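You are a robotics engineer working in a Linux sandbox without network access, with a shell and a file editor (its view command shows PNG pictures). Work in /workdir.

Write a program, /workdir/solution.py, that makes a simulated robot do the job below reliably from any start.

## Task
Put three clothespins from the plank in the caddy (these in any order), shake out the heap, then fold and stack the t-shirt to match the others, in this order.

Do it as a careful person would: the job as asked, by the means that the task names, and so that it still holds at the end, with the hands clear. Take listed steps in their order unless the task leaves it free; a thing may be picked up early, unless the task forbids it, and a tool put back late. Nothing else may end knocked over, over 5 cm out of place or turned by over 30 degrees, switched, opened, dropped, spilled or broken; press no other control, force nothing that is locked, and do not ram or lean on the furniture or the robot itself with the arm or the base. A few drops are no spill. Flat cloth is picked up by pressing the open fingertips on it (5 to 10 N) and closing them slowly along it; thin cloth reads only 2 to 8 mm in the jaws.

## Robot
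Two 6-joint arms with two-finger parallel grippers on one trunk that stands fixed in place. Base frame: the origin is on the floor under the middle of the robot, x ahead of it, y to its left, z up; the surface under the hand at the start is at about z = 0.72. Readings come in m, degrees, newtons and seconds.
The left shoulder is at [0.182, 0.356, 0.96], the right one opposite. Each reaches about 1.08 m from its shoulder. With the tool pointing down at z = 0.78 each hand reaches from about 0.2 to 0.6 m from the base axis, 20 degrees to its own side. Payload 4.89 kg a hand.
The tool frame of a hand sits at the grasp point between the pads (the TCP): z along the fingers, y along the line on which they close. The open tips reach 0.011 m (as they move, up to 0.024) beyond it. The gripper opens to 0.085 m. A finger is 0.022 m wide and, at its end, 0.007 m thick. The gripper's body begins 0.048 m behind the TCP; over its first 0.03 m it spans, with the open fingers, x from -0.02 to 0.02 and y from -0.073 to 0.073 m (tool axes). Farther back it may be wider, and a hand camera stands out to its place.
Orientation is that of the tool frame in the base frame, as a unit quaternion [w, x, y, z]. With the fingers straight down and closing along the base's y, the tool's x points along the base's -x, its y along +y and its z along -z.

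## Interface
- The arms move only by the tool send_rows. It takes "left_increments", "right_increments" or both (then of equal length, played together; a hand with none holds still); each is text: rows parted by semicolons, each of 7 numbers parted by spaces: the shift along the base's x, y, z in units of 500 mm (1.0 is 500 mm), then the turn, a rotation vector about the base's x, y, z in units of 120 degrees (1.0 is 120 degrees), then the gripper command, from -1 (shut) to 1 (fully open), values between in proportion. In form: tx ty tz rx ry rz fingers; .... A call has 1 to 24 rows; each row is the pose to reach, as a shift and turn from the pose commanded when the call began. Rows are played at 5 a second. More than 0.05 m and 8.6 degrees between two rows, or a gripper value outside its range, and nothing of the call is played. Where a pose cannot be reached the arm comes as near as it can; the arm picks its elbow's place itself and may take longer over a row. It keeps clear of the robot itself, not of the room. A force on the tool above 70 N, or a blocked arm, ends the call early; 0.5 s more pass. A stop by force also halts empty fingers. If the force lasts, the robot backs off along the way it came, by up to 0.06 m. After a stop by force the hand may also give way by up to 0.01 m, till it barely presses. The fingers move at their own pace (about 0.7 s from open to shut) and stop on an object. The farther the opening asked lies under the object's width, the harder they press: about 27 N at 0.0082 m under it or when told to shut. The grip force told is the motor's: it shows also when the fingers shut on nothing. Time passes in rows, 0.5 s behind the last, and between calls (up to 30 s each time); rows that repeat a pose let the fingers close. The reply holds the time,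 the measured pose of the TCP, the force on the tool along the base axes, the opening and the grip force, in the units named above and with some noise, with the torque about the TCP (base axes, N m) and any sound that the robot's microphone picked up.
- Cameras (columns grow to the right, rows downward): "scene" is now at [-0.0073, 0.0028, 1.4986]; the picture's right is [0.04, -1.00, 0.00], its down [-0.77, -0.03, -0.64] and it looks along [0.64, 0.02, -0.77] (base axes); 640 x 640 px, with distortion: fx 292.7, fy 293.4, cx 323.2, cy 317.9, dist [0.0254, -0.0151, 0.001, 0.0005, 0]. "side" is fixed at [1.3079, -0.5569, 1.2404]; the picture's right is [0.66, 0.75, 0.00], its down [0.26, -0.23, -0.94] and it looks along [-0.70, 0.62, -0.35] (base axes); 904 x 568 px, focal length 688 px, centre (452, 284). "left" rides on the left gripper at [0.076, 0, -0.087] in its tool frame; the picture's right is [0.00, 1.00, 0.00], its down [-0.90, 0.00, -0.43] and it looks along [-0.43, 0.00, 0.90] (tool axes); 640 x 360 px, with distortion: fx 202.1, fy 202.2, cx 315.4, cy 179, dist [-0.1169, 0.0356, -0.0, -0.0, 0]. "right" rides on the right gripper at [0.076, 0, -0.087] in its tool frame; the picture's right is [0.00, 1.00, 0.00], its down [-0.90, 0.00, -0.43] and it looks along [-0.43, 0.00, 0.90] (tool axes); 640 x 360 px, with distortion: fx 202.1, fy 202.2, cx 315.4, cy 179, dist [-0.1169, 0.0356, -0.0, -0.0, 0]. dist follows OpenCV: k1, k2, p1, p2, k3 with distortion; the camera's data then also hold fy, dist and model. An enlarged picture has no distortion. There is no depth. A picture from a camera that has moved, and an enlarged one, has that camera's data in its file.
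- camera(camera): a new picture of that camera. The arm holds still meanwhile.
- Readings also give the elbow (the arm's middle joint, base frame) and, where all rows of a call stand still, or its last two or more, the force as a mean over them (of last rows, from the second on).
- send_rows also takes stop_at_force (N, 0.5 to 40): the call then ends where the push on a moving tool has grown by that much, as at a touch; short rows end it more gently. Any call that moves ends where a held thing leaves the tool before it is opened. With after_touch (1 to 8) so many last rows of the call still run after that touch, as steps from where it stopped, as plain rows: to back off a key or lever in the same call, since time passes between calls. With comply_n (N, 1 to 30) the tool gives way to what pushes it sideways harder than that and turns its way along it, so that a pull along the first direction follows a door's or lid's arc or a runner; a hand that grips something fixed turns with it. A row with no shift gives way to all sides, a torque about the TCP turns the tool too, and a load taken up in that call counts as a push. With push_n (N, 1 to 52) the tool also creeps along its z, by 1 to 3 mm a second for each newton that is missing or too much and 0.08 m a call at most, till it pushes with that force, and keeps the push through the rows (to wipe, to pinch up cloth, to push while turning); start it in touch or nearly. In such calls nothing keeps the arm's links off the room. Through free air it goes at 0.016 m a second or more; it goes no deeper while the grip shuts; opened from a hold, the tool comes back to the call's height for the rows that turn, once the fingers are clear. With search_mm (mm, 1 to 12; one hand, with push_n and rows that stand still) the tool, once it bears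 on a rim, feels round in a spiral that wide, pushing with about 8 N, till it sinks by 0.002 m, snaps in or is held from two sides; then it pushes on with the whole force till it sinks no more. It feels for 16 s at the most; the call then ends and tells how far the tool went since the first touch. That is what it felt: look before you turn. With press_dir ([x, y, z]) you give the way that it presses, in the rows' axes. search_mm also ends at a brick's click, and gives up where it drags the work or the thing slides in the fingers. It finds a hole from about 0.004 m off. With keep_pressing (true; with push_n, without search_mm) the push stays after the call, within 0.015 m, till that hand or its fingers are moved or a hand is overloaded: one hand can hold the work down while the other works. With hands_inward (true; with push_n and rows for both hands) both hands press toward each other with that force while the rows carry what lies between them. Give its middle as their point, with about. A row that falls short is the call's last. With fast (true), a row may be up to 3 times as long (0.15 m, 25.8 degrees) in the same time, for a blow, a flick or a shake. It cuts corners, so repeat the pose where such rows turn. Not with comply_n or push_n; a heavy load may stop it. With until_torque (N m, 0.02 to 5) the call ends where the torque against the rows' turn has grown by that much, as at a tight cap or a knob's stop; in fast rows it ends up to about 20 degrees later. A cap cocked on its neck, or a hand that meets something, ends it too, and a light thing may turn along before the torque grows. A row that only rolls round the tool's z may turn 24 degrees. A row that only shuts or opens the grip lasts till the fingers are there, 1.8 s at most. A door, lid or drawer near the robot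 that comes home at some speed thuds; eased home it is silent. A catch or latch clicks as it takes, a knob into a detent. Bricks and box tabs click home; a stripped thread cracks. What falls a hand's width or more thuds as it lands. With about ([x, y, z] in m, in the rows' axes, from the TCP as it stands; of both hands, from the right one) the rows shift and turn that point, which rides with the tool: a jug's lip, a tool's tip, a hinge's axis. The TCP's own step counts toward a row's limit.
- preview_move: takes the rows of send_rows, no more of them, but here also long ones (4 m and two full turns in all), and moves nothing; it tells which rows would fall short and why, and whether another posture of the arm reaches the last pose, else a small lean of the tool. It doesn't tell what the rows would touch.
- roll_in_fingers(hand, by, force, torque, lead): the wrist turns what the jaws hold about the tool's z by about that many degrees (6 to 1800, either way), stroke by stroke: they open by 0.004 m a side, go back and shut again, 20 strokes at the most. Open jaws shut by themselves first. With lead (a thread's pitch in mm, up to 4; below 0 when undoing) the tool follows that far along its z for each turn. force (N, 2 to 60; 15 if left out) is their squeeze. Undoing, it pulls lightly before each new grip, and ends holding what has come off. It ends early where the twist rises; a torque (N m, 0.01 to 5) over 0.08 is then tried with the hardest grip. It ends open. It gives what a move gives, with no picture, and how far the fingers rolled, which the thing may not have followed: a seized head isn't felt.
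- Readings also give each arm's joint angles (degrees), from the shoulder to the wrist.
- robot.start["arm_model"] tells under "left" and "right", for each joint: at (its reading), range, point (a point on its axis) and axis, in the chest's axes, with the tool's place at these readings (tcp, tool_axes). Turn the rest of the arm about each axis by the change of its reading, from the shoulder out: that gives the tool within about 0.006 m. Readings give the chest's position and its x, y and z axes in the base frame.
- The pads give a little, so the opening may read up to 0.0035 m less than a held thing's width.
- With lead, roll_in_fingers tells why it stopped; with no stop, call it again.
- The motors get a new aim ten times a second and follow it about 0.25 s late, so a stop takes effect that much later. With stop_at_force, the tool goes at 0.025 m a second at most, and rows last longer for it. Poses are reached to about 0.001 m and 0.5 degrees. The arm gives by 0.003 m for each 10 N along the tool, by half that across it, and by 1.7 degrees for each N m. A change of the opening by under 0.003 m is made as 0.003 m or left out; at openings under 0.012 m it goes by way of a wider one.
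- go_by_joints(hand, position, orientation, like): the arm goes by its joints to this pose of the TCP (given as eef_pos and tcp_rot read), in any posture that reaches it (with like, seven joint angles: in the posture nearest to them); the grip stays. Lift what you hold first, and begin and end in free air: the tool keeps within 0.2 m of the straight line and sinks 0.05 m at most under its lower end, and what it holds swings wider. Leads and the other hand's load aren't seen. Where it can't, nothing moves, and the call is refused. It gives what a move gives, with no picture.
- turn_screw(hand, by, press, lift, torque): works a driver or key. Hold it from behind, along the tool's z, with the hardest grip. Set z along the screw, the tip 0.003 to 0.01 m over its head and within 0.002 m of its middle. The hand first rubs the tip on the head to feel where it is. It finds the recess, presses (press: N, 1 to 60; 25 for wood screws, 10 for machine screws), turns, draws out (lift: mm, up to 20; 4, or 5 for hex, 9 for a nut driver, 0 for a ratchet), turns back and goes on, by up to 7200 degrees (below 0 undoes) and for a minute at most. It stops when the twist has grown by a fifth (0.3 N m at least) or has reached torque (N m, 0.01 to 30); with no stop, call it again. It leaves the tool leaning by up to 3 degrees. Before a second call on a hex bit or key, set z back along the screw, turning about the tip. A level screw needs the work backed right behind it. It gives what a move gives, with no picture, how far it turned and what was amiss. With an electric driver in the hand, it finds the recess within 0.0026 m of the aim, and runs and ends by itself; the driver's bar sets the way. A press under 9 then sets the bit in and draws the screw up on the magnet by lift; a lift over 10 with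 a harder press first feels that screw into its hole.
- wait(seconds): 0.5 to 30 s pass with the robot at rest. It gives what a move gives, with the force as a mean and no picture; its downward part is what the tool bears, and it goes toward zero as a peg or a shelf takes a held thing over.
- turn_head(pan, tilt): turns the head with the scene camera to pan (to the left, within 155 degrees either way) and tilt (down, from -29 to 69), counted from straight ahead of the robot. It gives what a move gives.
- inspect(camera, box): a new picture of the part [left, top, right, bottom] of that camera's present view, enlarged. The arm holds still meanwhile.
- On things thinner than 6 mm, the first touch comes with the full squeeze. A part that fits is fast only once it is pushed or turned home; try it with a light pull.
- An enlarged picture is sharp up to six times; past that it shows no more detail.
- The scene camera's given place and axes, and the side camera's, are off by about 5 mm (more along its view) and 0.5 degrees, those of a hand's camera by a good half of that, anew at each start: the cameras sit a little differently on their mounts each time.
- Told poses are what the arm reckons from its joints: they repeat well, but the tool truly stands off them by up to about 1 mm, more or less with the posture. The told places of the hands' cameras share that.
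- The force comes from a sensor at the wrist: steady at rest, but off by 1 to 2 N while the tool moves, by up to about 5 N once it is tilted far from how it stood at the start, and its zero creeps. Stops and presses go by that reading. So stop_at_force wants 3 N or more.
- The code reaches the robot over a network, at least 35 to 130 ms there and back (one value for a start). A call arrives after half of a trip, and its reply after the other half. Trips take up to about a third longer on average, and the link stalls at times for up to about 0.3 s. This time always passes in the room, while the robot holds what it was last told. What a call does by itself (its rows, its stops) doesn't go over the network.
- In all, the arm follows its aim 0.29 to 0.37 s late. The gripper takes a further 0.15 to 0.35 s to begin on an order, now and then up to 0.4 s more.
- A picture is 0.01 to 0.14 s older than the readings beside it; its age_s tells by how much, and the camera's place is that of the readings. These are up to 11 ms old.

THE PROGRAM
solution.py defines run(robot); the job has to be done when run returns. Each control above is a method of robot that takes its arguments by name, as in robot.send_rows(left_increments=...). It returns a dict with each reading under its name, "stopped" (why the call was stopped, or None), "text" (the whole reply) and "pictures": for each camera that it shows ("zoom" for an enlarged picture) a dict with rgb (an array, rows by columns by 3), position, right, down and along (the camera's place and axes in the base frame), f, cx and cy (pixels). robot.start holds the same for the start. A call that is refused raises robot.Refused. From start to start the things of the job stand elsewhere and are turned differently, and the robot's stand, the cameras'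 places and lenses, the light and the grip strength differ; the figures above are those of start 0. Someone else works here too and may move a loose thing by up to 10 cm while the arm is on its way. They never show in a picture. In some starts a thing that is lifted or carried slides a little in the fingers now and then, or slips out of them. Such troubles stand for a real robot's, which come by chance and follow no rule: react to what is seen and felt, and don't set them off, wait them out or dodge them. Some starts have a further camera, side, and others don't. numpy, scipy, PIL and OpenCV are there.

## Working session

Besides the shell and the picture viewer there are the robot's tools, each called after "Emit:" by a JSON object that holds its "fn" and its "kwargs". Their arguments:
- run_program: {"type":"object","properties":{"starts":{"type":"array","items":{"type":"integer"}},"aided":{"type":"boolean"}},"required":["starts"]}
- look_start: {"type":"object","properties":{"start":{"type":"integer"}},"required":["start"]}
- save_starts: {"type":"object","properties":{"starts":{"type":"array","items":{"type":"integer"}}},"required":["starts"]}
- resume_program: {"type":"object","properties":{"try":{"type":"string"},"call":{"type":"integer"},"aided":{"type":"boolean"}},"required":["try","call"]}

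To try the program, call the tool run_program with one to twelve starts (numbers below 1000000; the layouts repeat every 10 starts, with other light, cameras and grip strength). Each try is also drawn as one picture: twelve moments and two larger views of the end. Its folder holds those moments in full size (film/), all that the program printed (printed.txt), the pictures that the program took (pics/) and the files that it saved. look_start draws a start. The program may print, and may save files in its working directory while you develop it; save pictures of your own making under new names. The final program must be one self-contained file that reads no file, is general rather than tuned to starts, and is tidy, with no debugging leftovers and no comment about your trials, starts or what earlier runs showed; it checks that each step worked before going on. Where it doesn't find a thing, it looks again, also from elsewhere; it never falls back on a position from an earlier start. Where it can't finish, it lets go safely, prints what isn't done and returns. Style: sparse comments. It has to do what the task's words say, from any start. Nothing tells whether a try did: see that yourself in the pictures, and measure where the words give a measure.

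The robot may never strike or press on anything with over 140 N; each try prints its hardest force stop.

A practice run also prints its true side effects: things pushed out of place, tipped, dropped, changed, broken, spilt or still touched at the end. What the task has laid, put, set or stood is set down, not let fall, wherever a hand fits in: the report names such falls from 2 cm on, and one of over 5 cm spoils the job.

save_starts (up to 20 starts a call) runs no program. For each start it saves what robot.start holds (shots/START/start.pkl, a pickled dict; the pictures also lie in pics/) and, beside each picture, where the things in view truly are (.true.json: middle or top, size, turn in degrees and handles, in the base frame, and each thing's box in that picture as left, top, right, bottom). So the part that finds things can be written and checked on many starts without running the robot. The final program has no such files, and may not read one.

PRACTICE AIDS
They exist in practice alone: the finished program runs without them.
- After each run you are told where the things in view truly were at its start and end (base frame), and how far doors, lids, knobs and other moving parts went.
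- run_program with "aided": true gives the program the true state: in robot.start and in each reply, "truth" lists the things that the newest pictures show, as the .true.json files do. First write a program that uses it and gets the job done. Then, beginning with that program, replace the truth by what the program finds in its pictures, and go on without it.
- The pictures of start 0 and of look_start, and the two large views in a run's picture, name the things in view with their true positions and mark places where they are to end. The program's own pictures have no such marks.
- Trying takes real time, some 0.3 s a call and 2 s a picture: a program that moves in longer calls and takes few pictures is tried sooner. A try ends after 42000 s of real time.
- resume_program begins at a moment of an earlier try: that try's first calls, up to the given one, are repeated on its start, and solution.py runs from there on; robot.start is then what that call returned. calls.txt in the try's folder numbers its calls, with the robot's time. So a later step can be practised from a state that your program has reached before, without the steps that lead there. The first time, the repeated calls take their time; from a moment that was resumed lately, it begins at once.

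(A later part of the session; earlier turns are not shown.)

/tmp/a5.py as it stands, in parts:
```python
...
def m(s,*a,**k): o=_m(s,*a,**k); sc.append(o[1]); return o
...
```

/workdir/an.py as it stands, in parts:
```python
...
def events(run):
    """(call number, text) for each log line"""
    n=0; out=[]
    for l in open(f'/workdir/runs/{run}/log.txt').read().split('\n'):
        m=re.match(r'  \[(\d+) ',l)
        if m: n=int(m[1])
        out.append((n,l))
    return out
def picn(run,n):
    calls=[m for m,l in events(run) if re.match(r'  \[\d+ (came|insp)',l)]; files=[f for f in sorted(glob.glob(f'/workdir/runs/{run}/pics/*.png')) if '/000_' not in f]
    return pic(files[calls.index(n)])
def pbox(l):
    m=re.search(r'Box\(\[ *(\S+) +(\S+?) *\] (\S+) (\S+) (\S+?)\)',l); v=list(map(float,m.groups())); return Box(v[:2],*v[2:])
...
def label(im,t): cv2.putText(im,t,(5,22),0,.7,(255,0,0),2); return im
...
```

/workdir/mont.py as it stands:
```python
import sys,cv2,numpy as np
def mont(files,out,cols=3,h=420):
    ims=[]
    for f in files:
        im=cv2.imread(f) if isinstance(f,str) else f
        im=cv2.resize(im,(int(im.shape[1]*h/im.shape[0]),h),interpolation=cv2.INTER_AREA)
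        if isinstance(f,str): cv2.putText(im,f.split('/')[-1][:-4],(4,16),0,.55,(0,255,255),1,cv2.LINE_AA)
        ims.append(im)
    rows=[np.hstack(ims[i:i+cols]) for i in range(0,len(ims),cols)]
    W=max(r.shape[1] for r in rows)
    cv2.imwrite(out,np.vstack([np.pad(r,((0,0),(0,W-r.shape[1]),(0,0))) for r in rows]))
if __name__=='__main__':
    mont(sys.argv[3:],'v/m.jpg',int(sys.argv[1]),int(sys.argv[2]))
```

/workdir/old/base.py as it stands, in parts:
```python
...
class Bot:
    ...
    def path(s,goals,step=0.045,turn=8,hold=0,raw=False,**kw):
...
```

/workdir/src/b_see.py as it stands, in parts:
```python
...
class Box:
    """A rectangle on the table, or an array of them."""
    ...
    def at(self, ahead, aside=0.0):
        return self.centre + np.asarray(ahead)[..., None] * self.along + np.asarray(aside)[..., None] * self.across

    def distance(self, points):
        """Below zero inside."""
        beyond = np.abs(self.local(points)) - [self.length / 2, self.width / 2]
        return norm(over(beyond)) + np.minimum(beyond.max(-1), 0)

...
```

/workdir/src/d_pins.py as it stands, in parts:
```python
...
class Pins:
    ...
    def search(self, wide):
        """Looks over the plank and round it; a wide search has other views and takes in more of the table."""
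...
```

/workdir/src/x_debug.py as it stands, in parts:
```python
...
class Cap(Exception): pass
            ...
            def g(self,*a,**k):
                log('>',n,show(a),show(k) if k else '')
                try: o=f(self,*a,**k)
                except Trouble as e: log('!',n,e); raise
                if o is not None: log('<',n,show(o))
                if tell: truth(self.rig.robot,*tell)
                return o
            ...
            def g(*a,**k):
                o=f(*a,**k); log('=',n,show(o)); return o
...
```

View /workdir/v/m.jpg

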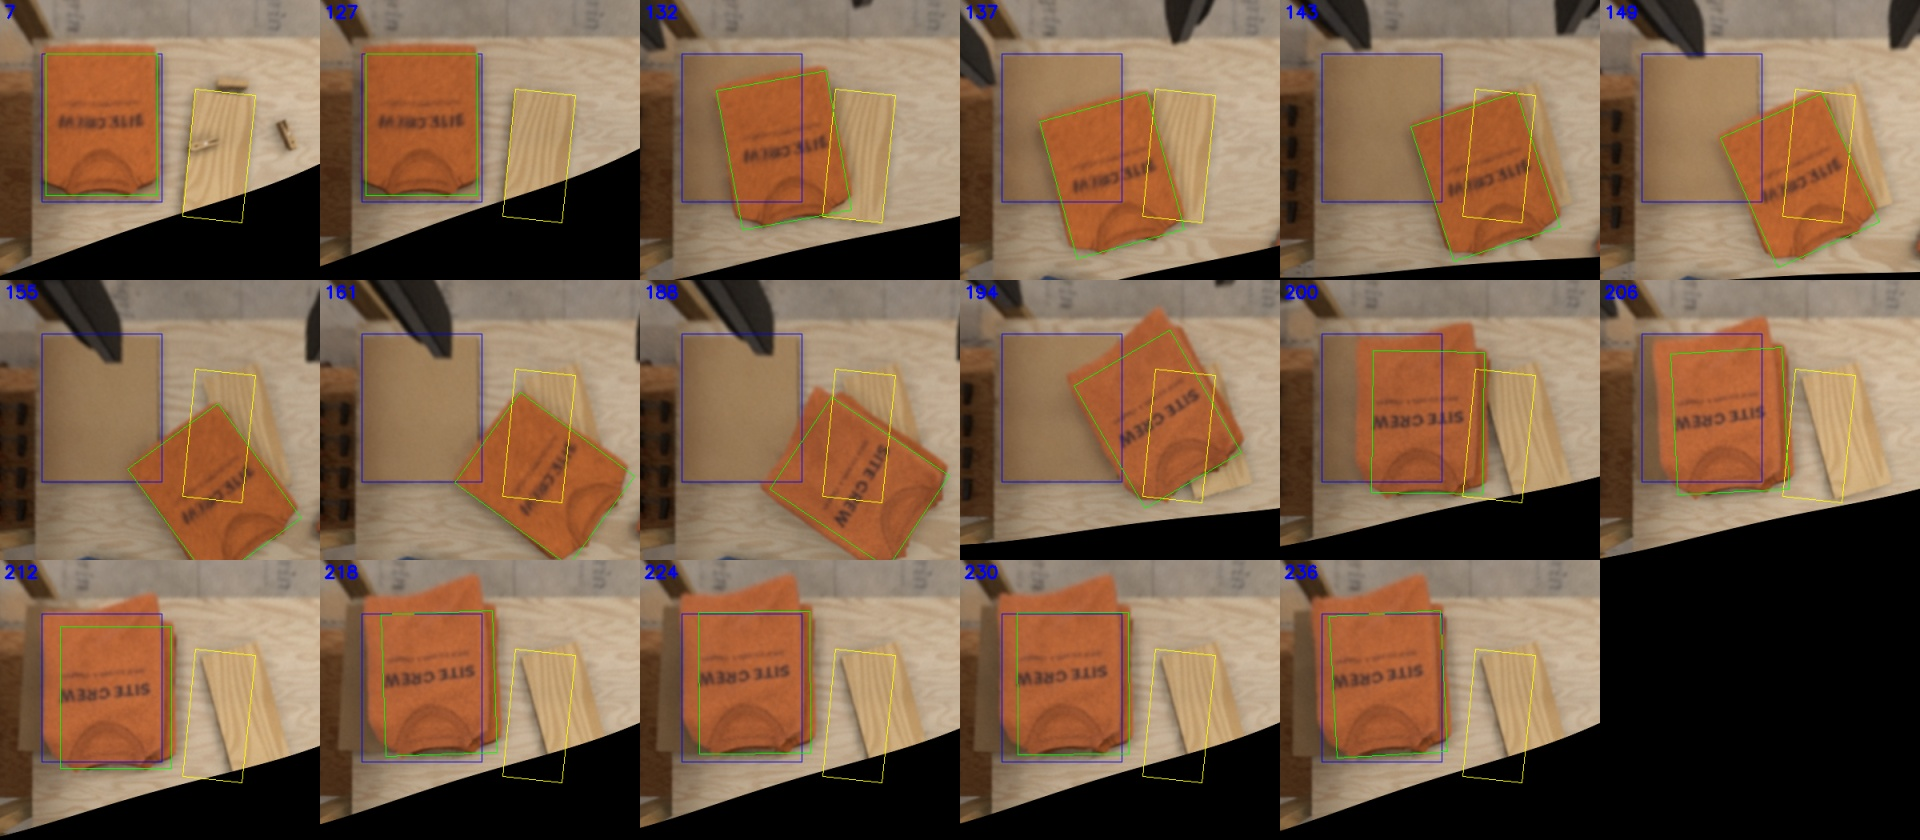

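```bash
cd /workdir && ls runs/023_start108/*pile* runs/023_start108/film; sed -n 385,446p runs/023_start108/log.txt | cut -c1-200 | grep -v "^> see\|^> push"; python - <<'E'
exec(open('/workdir/an.py').read())
run='023_start108'
ims=[cv2.imread(f) for f in sorted(glob.glob('runs/%s/*pile*'%run))]
for n in (200,206,212,236): ims.append(label(cv2.resize(picn(run,n)['rgb'][20:300,130:520,::-1],None,fx=2,fy=2,interpolation=cv2.INTER_CUBIC),str(n)))
mont(ims,'v/m.jpg',3,440)
E
```

```text
runs/023_start108/d12_pile_scene.jpg
runs/023_start108/d12_pile_side.jpg
runs/023_start108/d13_pile_scene.jpg
runs/023_start108/d13_pile_side.jpg

runs/023_start108/film:
00_0s.png
01_27s.png
02_65s.png
03_91s.png
04_120s.png
05_173s.png
06_226s.png
07_322s.png
08_405s.png
09_505s.png
10_698s.png
11_750s.png
  [199 send w7 t382.9+2.1] rows 6 l [0.833 0.583 1.184] F[0.  0.1 0.2] g0.0848/0
  [200 came w2 t385.0+0.0] left
< see_pile Box([0.868 0.595] -0.8 0.354 0.278)
> stroke ((-0.045, -0.145), 90.000, -22.000, 0.000, 0.105) 
< pushing_poses (2.474, arr(10, 7))
  [201 send w6 t385.0+2.1] rows 5 l [0.82  0.407 0.843] F[-0.3  0.8  0.2] g0.0848/0
  [202 send w13 t387.1+4.3] rows 9 l [0.82  0.407 0.752] F[0.1 0.2 0.8] g0.0848/0
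  [203 send w124 t391.4+3.7] rows 9 l [0.835 0.469 0.753] F[-0.2  1.1  0. ] g0.0853/0 STOP stopped in row 5 (left hand): the force on the tool changed by as much as was asked; the commanded pose now l
  [204 send w25 t395.1+1.7] rows 5 l [0.834 0.443 0.886] F[-0.4  0.3 -0.7] g0.0848/0
< stroke False
  [205 send w5 t396.8+1.9] rows 4 l [0.822 0.585 1.185] F[-0.2  0.6 -0.5] g0.0848/0
  [206 came w2 t398.7+0.0] left
< see_pile Box([0.871 0.639] 3.0 0.354 0.278)
> stroke ((-0.090, -0.145), 90.000, -22.000, 0.000, 0.083) 
< pushing_poses (2.489, arr(8, 7))
  [207 send w6 t398.7+2.3] rows 6 l [0.791 0.446 0.842] F[0.1 1.  0.9] g0.0848/0
  [208 send w15 t401.0+4.3] rows 9 l [0.791 0.446 0.752] F[0.  0.4 0.4] g0.0848/0
  [209 send w117 t405.3+3.7] rows 7 l [0.8   0.508 0.752] F[0.5 0.6 0.5] g0.0853/0 STOP stopped in row 5 (left hand): the force on the tool changed by as much as was asked; the commanded pose now lies
  [210 send w49 t409.0+1.8] rows 5 l [0.8   0.482 0.888] F[-0.5  0.2 -0.7] g0.0853/0
< stroke False
  [211 send w5 t410.8+1.5] rows 4 l [0.825 0.626 1.183] F[ 0.   0.8 -0.7] g0.0853/0
  [212 came w2 t412.3+0.0] left
< see_pile Box([0.881 0.675] -0.0 0.354 0.278)
> stroke ((-0.188, 0.000), 0.000, -22.000, 0.000, 0.040) 
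< pushing_poses (1.111, arr(5, 7))
  [213 send w6 t412.3+2.2] rows 5 l [0.65  0.675 0.827] F[0.8 1.1 0.5] g0.0848/0
  [214 send w14 t414.5+4.4] rows 9 l [0.65  0.675 0.737] F[0.6 0.5 0.2] g0.0848/0
  [215 send w119 t418.9+3.6] rows 4 l [0.715 0.659 0.751] F[-1.7  0.8 -0.4] g0.0848/0
  [216 send w8 t422.5+1.7] rows 5 l [0.691 0.657 0.886] F[-0.2  1.3  0.1] g0.0848/0
< stroke True
  [217 send w4 t424.2+1.5] rows 3 l [0.833 0.647 1.183] F[ 0.8  0.7 -0.4] g0.0853/0
  [218 came w2 t425.7+0.0] left
< see_pile Box([0.915 0.667] 1.9 0.354 0.278)
> stroke ((0.000, -0.145), 90.000, 0.000, 0.000, 0.025) 
< pushing_poses (2.437, arr(4, 7))
  [219 send w6 t425.7+2.2] rows 5 l [0.922 0.479 0.841] F[-0.3  0.6  0.5] g0.0848/0
  [220 send w13 t427.9+4.4] rows 9 l [0.921 0.479 0.751] F[-0.6  0.6 -0.4] g0.0848/0
  [221 send w53 t432.3+2.4] rows 3 l [0.92  0.509 0.751] F[-0.3  0.6  0. ] g0.0848/0 STOP stopped in row 3 (left hand): the force on the tool changed by as much as was asked; the commanded pose now li
  [222 send w11 t434.7+1.7] rows 5 l [0.921 0.484 0.887] F[-0.5  0.9 -0.1] g0.0853/0
< stroke False
  [223 send w4 t436.4+1.6] rows 4 l [0.831 0.642 1.183] F[-0.7  0.5 -0.2] g0.0848/0
  [224 came w2 t438.0+0.0] left
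< see_pile Box([0.917 0.677] 0.4 0.354 0.278)
> stroke ((0.060, -0.145), 90.000, 22.000, 0.000, 0.033) 
< pushing_poses (2.382, arr(5, 7))
  [225 send w6 t438.0+2.1] rows 5 l [0.976 0.488 0.845] F[0.5 0.  0.4] g0.0853/0
  [226 send w16 t440.1+4.3] rows 9 l [0.976 0.488 0.755] F[-1.   0.9  0.3] g0.0848/0
  [227 send w42 t444.4+2.4] rows 4 l [0.976 0.518 0.755] F[0.1 0.7 0.6] g0.0848/0 STOP stopped in row 3 (left hand): the force on the tool changed by as much as was asked; the commanded pose now lies 
  [228 send w15 t446.8+1.7] rows 5 l [0.975 0.492 0.887] F[ 0.   0.4 -0.5] g0.0853/0
< stroke False
  [229 send w4 t448.5+1.6] rows 4 l [0.832 0.651 1.182] F[ 0.1  0.3 -0.2] g0.0848/0
```

View /workdir/v/m.jpg

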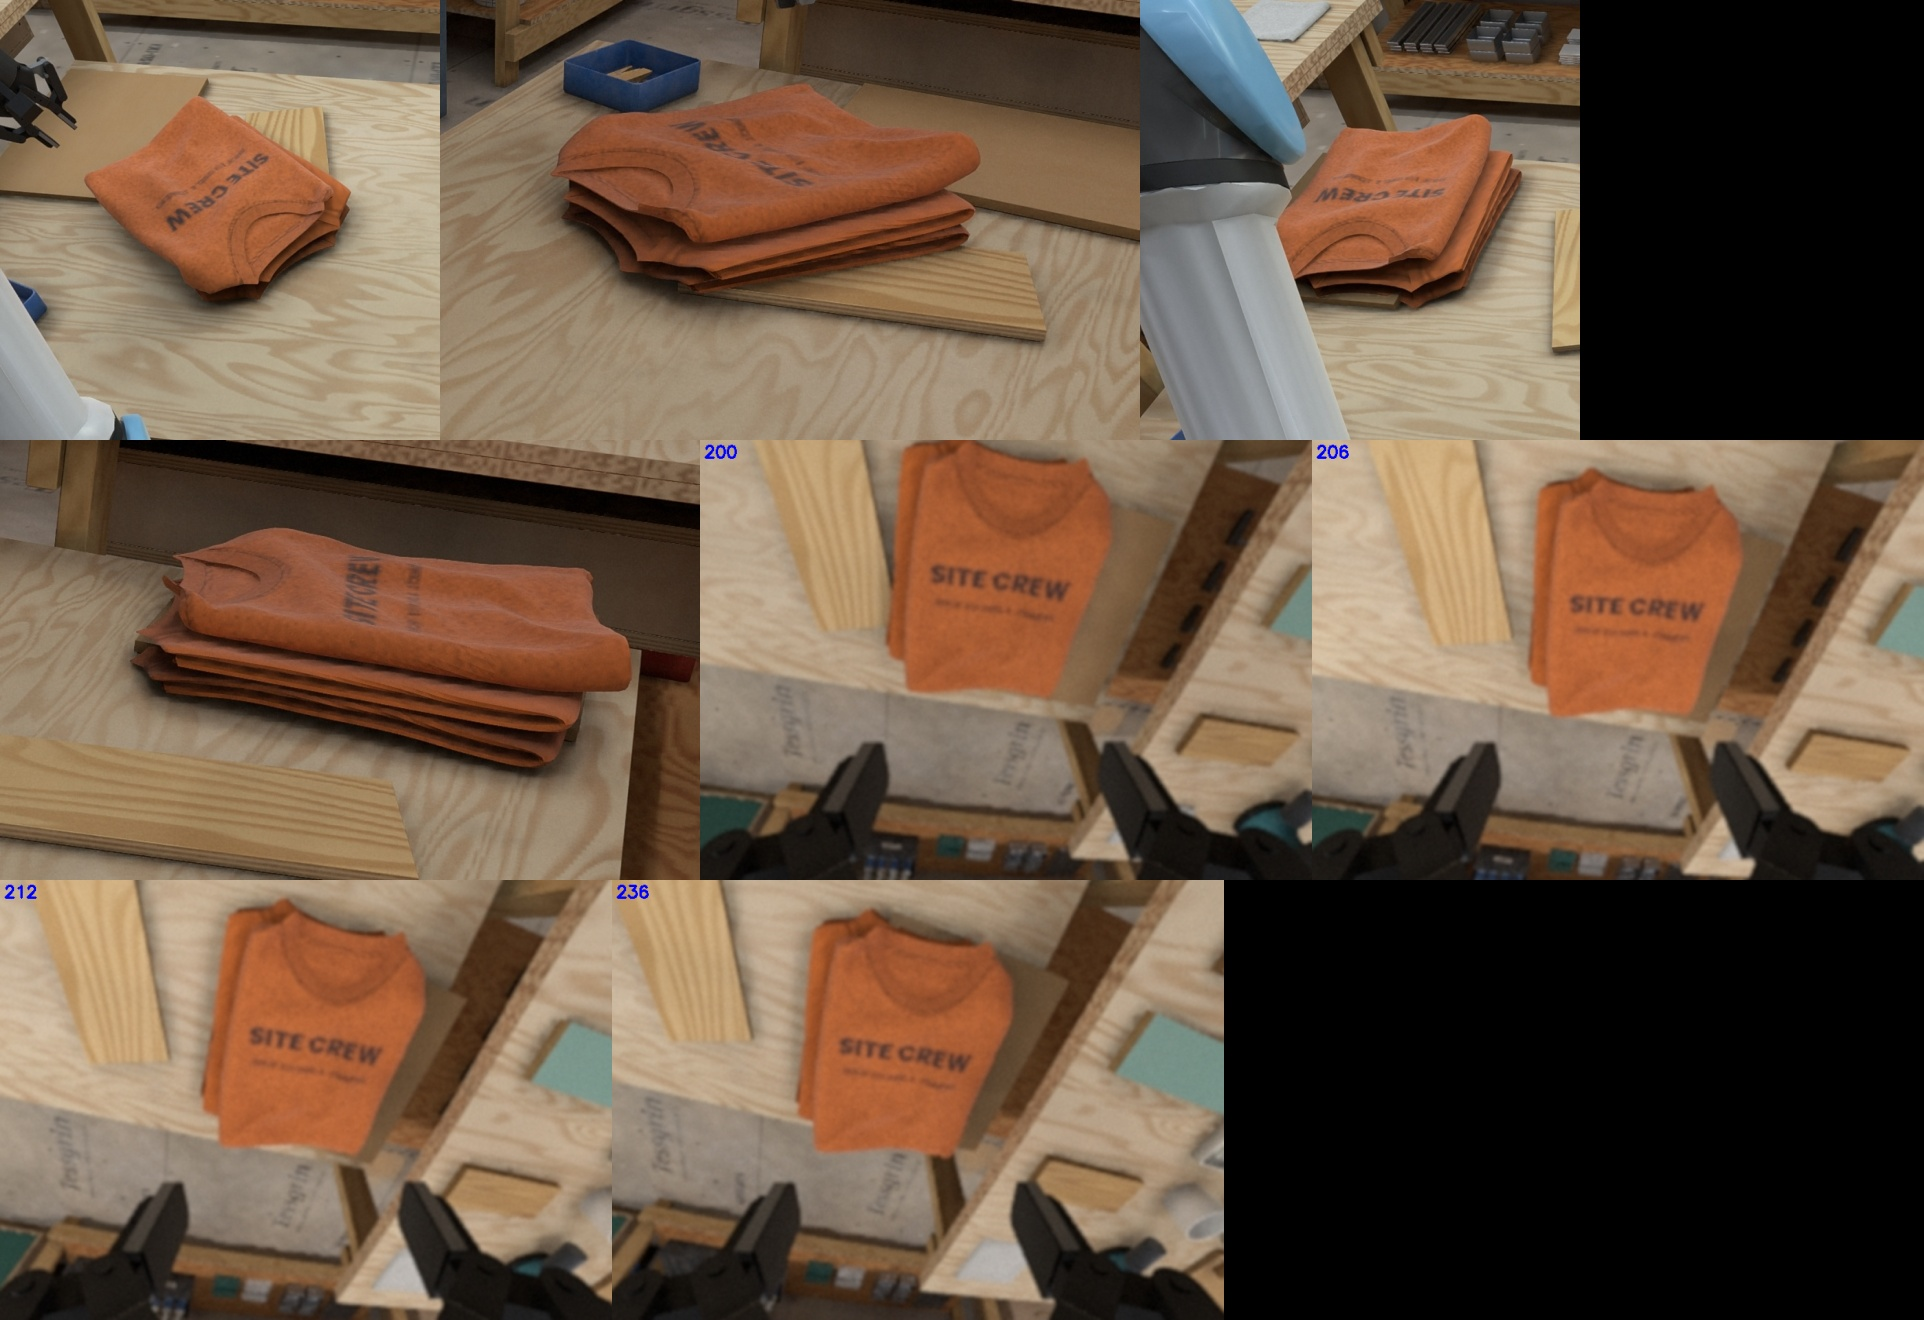

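```bash
cd /workdir && python - <<'E'
import cv2,sys
sys.path.insert(0,'.')
from mont import mont
a=cv2.imread('runs/023_start108/d13_pile_side.jpg'); b=cv2.imread('runs/023_start108/d13_pile_scene.jpg'); print(a.shape,b.shape)
f=cv2.imread('runs/023_start108/film.png'); print(f.shape)
h,w=a.shape[:2]; H,W=b.shape[:2]
mont([a[int(.3*h):int(.85*h),int(.15*w):],b[int(.4*H):int(.8*H),int(.25*W):int(.95*W)],f[int(f.shape[0]*.55):]],'v/m.jpg',2,560)
E
```

```text
(568, 904, 3) (640, 640, 3)
(1000, 1280, 3)
```

View /workdir/v/m.jpg

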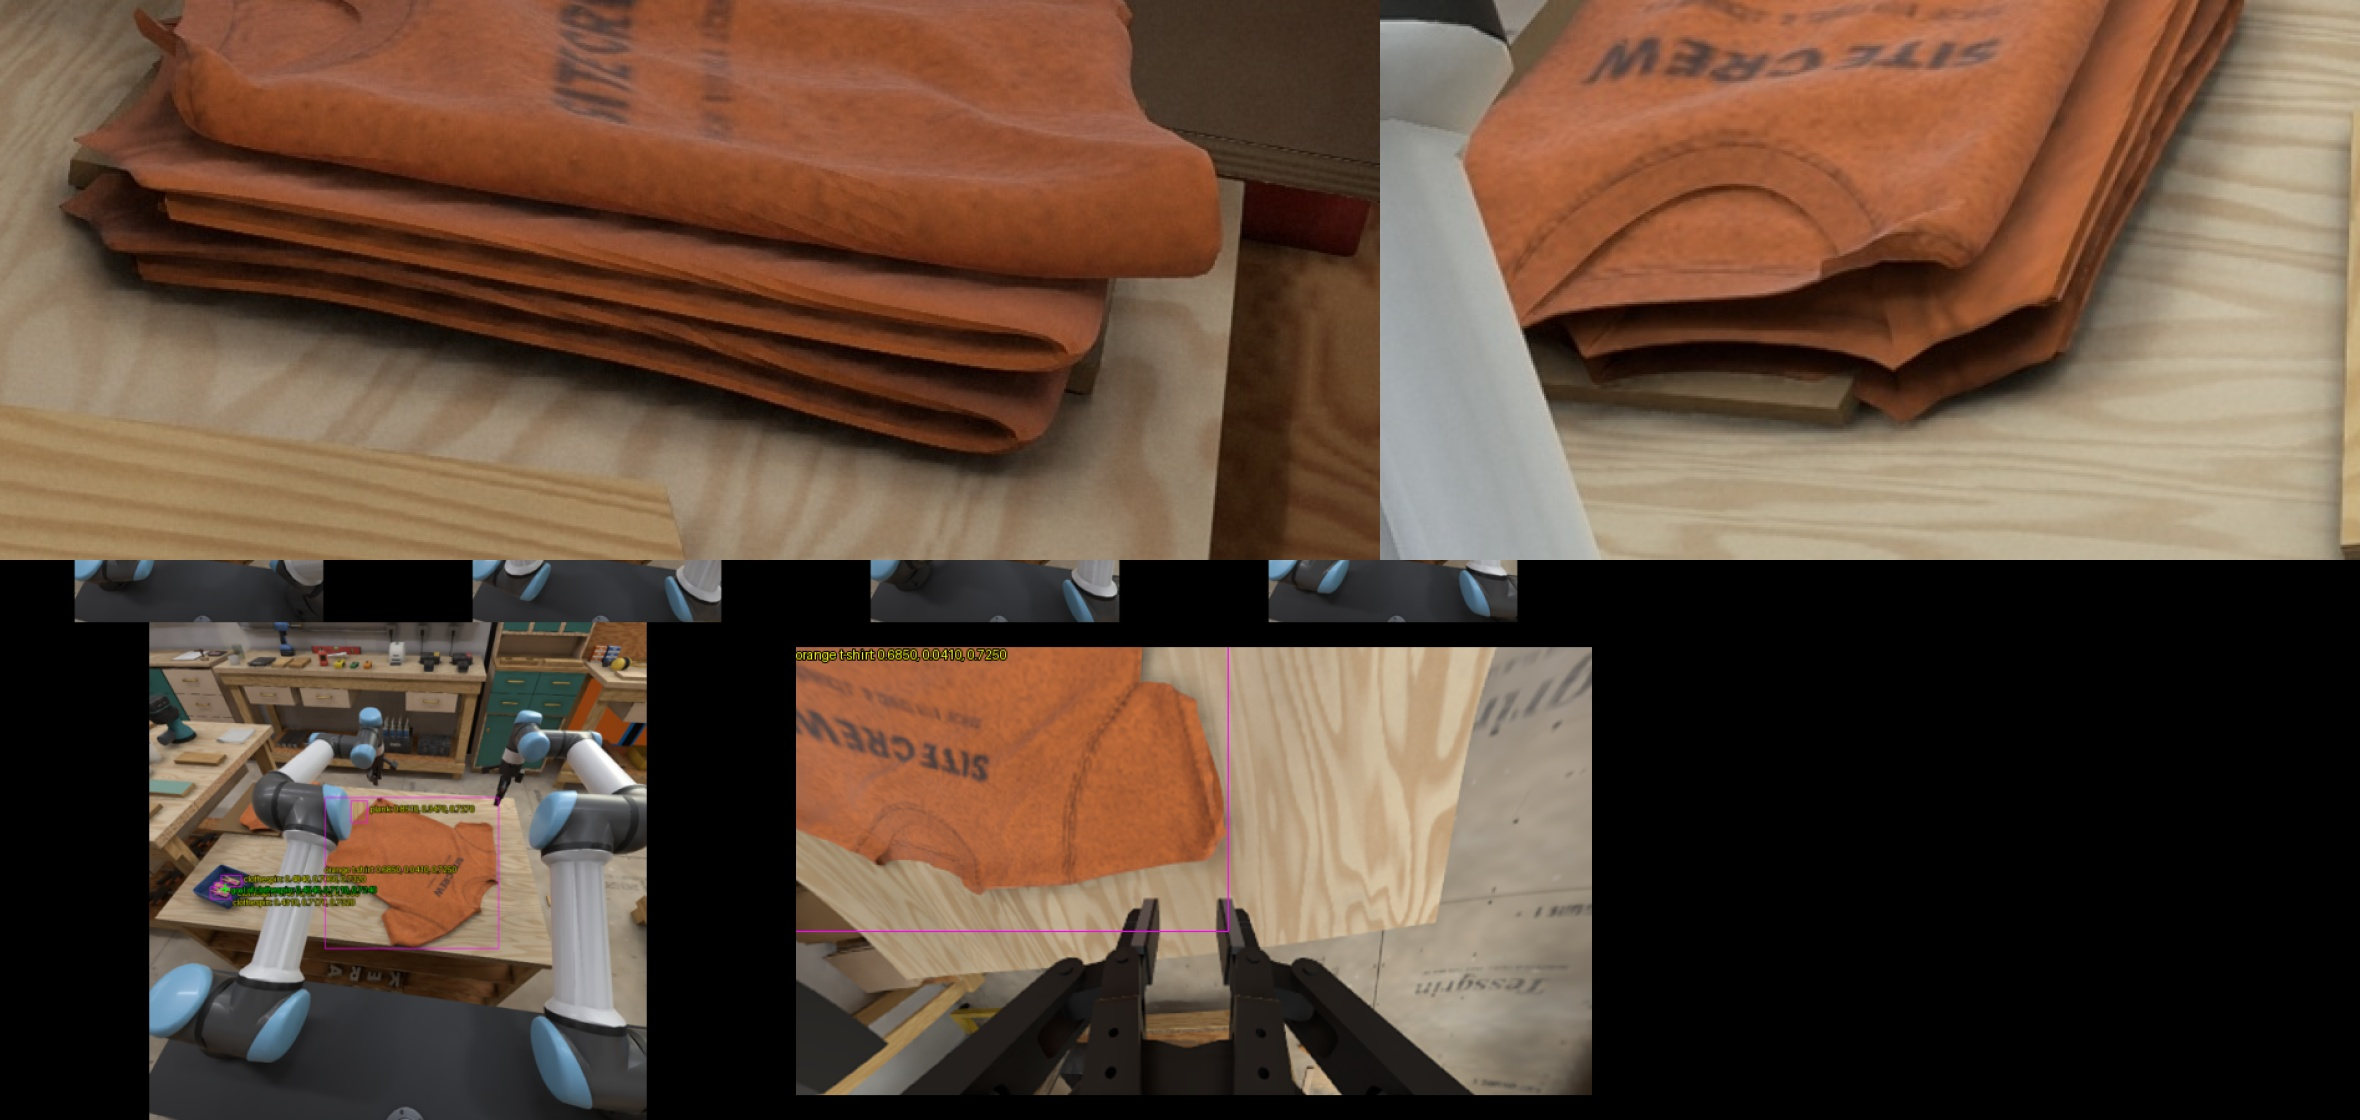

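```bash
cd /workdir && cat > /tmp/f1.py <<'E'
exec(open('/workdir/an.py').read())
for run in sorted(glob.glob('runs/%s_*'%sys.argv[1])):
    run=run[5:]; ev=events(run); mode=''
    home=[pbox(l) for n,l in ev if l.startswith('< see_pile')][0]; board=Box(home.at(-.008),home.yaw,.37,.3)
    for i,(n,l) in enumerate(ev):
        if l.startswith('> draw_out'): mode='out'
        if l.startswith('> push_home'): mode='home'
        if l.startswith('< see_pile'): P=pbox(l)
        if l.startswith('> stroke') and mode=='home':
            j=[j for j in range(i,len(ev)) if ev[j][1].startswith('< stroke')][0]; S=[t for m,t in ev[i:j] if ' send ' in t]
            Q=[pbox(t) for m,t in ev[j:] if t.startswith('< see_pile')][0]
            f=[re.search(r'rows \d+ \w \[(.*?)\] F\[(.*?)\] g(\S+)/',t) for t in S]
            print(run[9:],l[9:].replace('.000','').strip(),ev[j][1][9:10],'dist %.3f->%.3f'%(board.distance(P.centre),board.distance(Q.centre)),[(x[1].split()[-1],x[2],x[3]) for x in f[2:3]],'STOP' if any('STOP' in t for t in S) else '')
E
python /tmp/f1.py 023
```

```text
100 ((-0.183, 0.060), -8, 22, 0, 0.100) T dist 0.119->0.065 [('0.738', '-0.3 -1.8 -0.9', '0.0852')] 
100 ((-0.183, 0.060), -8, 0, 0, 0.150) T dist 0.065->-0.007 [('0.753', '-1.8 -1.5  0.7', '0.0852')] 
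100 ((-0.090, -0.145), 90, 0, 0, 0.150) T dist -0.007->-0.092 [('0.753', ' 1.4 -1.5 -0.2', '0.0852')] 
100 ((-0.188, 0), 0, 22, 0, 0.114) T dist -0.092->-0.144 [('0.752', '-1.6 -1.4 -0.1', '0.0852')] 
100 ((-0.090, -0.145), 90, 22, 0, 0.014) T dist -0.144->-0.150 [('0.753', ' 0.9 -2.4  1. ', '0.0852')] 
100 ((-0.090, -0.145), 90, 22, 0, 0.004) T dist -0.150->-0.150 [('0.752', ' 0.7 -2.6 -0.4', '0.0852')] 
100 ((-0.090, -0.145), 90, 22, 0, 0.004) T dist -0.150->-0.150 [('0.752', ' 1.1 -0.7 -0.8', '0.0852')] 
100 ((-0.090, -0.145), 90, 22, 0, 0.004) T dist -0.150->-0.150 [('0.753', ' 0.7 -0.9 -0.8', '0.0852')] 
101 ((-0.090, -0.145), 90, 0, 0, 0.150) T dist 0.100->0.001 [('0.753', ' 0.6 -2.8 -0.1', '0.0853')] 
101 ((-0.183, 0.060), -8, 0, 0, 0.175) T dist 0.001->-0.047 [('0.751', '-2.6 -0.8  0.1', '0.0853')] 
101 ((-0.090, -0.145), 90, 0, 0, 0.129) T dist -0.047->-0.146 [('0.753', '-0.7 -2.2  0. ', '0.0853')] 
101 ((-0.183, -0.060), 8, 22, 0, 0.023) T dist -0.146->-0.144 [('0.753', '-2.2 -1.2 -0.6', '0.0853')] 
101 ((-0.188, -0.030), 1, 22, 0, 0.175) T dist 0.055->-0.095 [('0.753', '-2.2 -1.4  0.1', '0.0853')] 
101 ((-0.183, 0.060), -8, 22, 0, 0.100) T dist -0.095->-0.131 [('0.753', '-2.2 -0.7 -0.2', '0.0853')] 
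101 ((-0.090, -0.145), 90, 22, 0, 0.075) T dist -0.131->-0.129 [('0.753', '-1.  -3.4  1.5', '0.0853')] 
102 ((-0.090, -0.145), 90, 0, 0, 0.100) T dist -0.050->-0.064 [('0.753', ' 0.2 -4.8  0.4', '0.0851')] 
102 ((-0.188, 0), 0, 0, 0, 0.044) T dist -0.064->-0.109 [('0.738', '-0.7 -1.6  0.3', '0.0851')] 
102 ((-0.183, 0.060), -8, 22, 0, 0.099) T dist -0.109->-0.141 [('0.752', '-1.4 -1.5  0.7', '0.0851')] 
103 ((0.120, -0.145), 90, 0, 0, 0.175) T dist 0.143->0.054 [('0.752', '1.9 2.6 1.7', '0.0851')] 
103 ((0.060, -0.145), 90, 0, 0, 0.175) T dist 0.054->-0.094 [('0.752', ' 0.9  2.3 -0.1', '0.0851')] 
103 ((0.060, -0.145), 90, -22, 0, 0.073) T dist -0.094->-0.144 [('0.752', '0.7 3.5 3.2', '0.0851')] 
103 ((0.120, -0.145), 90, 0, 0, 0.175) T dist 0.159->0.100 [('0.746', ' 0.   1.8 -1.2', '0.0848')] 
103 ((0.120, -0.145), 90, 0, 0, 0.175) T dist 0.100->0.013 [('0.752', '0.3 2.8 1.7', '0.0851')] 
103 ((0, -0.145), 90, -22, 0, 0.100) T dist 0.013->-0.055 [('0.752', '0.  2.5 1. ', '0.0851')] 
103 ((-0.045, -0.145), 90, -22, 0, 0.100) T dist -0.055->-0.132 [('0.752', '0.4 2.6 0.4', '0.0851')] 
104 ((-0.183, 0.060), -8, 0, 0, 0.175) T dist 0.098->0.008 [('0.752', '-1.5 -1.5 -0.2', '0.0851')] 
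104 ((0.120, 0.145), -90, 0, 0, 0.150) T dist 0.008->0.088 [('0.752', '-1.4  1.9  0.6', '0.0851')] 
104 ((-0.090, -0.145), 90, -22, 0, 0.150) T dist 0.088->-0.050 [('0.752', '-0.9 -3.1 -0.4', '0.0851')] 
104 ((-0.045, -0.145), 90, 0, 0, 0.062) T dist -0.050->-0.110 [('0.752', '-0.4 -3.5 -0.5', '0.0851')] 
104 ((-0.183, -0.060), 8, 0, 0, 0.031) T dist -0.110->-0.122 [('0.752', '-2.6 -0.7 -0.4', '0.0851')] 
104 ((-0.045, -0.145), 90, 22, 0, 0.034) T dist -0.122->-0.147 [('0.752', ' 0.2 -2.2 -0.8', '0.0851')] 
105 ((-0.188, 0), 0, 22, 0, 0.125) T dist 0.109->0.016 [('0.752', '-2.2 -2.7 -0.1', '0.0852')] 
105 ((-0.183, 0.060), -8, 0, 0, 0.175) T dist 0.016->-0.060 [('0.753', '-2.8 -1.4  0. ', '0.0852')] 
105 ((-0.090, -0.145), 90, 22, 0, 0.075) T dist -0.060->-0.097 [('0.756', ' 3.2 -4.3  6.9', '0.0857')] 
105 ((-0.090, -0.145), 90, 22, 0, 0.073) T dist -0.097->-0.134 [('0.753', '-0.4 -2.4  0.1', '0.0852')] 
105 ((-0.090, -0.145), 90, 0, 0, 0.021) T dist -0.134->-0.149 [('0.752', '-0.9 -3.3  0.1', '0.0852')] 
106 ((0.120, -0.145), 90, 0, 0, 0.175) T dist 0.149->0.084 [('0.74', '1.2 1.7 0. ', '0.0851')] 
106 ((0.120, -0.145), 90, 0, 0, 0.175) T dist 0.084->-0.005 [('0.753', '0.9 1.7 1.2', '0.0851')] 
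106 ((0.060, -0.145), 90, 0, 0, 0.110) T dist -0.005->-0.087 [('0.753', '-0.8  3.7  3.3', '0.0851')] 
106 ((0, -0.145), 90, 0, 0, 0.054) T dist -0.087->-0.126 [('0.752', '-0.6  2.9  2.1', '0.0851')] 
106 ((-0.045, -0.145), 90, 0, 0, 0.024) T dist -0.126->-0.137 [('0.752', '0.9 2.4 0.6', '0.0851')] 
107 ((0.060, 0.145), -90, 0, 0, 0.175) T dist -0.048->0.073 [('0.752', '-1.   1.7  0.5', '0.0851')] 
107 ((-0.090, -0.145), 90, 0, 0, 0.150) T dist 0.073->-0.036 [('0.752', ' 0.1 -1.6  0.3', '0.0851')] 
107 ((-0.090, -0.145), 90, -22, 0, 0.073) T dist -0.036->-0.096 [('0.752', '-0.9 -2.9  1.7', '0.0851')] 
107 ((-0.045, -0.145), 90, -22, 0, 0.053) T dist -0.096->-0.144 [('0.752', '-0.8 -1.8 -0.2', '0.0851')] 
107 ((-0.183, -0.060), 8, 22, 0, 0.020) T dist -0.144->-0.150 [('0.752', '-2.1  0.  -0.1', '0.0851')] 
107 ((-0.188, 0), 0, 22, 0, 0.150) T dist -0.040->-0.106 [('0.753', '-0.8 -1.2  0.6', '0.0851')] 
107 ((-0.090, -0.145), 90, 22, 0, 0.071) T dist -0.106->-0.142 [('0.753', ' 0.  -1.3  0.5', '0.0851')] 
107 ((-0.183, -0.060), 8, 22, 0, 0.035) T dist -0.142->-0.147 [('0.752', '-2.5 -0.8  0.9', '0.0851')] 
108 ((-0.183, 0.060), -8, 0, 0, 0.175) T dist 0.144->0.089 [('0.752', '-1.4 -0.6 -0.3', '0.0848')] 
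108 ((-0.090, -0.145), 90, 0, 0, 0.175) T dist 0.089->-0.035 [('0.753', '-0.5 -2.   0.4', '0.0853')] 
108 ((-0.045, -0.145), 90, -22, 0, 0.105) F dist -0.035->-0.079 [('0.753', '-0.2  1.1  0. ', '0.0853')] STOP
108 ((-0.090, -0.145), 90, -22, 0, 0.083) F dist -0.079->-0.115 [('0.752', '0.5 0.6 0.5', '0.0853')] STOP
108 ((-0.188, 0), 0, -22, 0, 0.040) T dist -0.115->-0.107 [('0.751', '-1.7  0.8 -0.4', '0.0848')] 
108 ((0, -0.145), 90, 0, 0, 0.025) F dist -0.107->-0.117 [('0.751', '-0.3  0.6  0. ', '0.0848')] STOP
108 ((0.060, -0.145), 90, 22, 0, 0.033) F dist -0.117->-0.122 [('0.755', '0.1 0.7 0.6', '0.0848')] STOP
108 ((0.120, -0.145), 90, 0, 0, 0.016) T dist -0.122->-0.133 [('0.768', ' 1.6 -8.4  1.9', '0.0393')] 
109 ((-0.183, 0.060), -8, 0, 0, 0.150) T dist 0.059->-0.025 [('0.751', '-2.6 -1.6  1.1', '0.0851')] 
109 ((-0.090, -0.145), 90, 22, 0, 0.075) T dist -0.025->-0.061 [('0.752', ' 0.4 -1.5  0.6', '0.0851')] 
109 ((-0.090, -0.145), 90, 0, 0, 0.122) T dist -0.061->-0.143 [('0.752', '-0.8 -1.4  0.7', '0.0851')] 
109 ((-0.188, 0.030), -1, 0, 0, 0.175) T dist 0.069->-0.019 [('0.75', '-3.  -1.8  0.9', '0.0851')] 
109 ((-0.188, 0.030), -1, 22, 0, 0.025) T dist -0.019->-0.030 [('0.75', '-2.5 -1.5  0.5', '0.0851')] 
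109 ((-0.090, -0.145), 90, 0, 0, 0.175) T dist -0.030->-0.143 [('0.751', '-1.5 -1.7  0.6', '0.0851')] 
```

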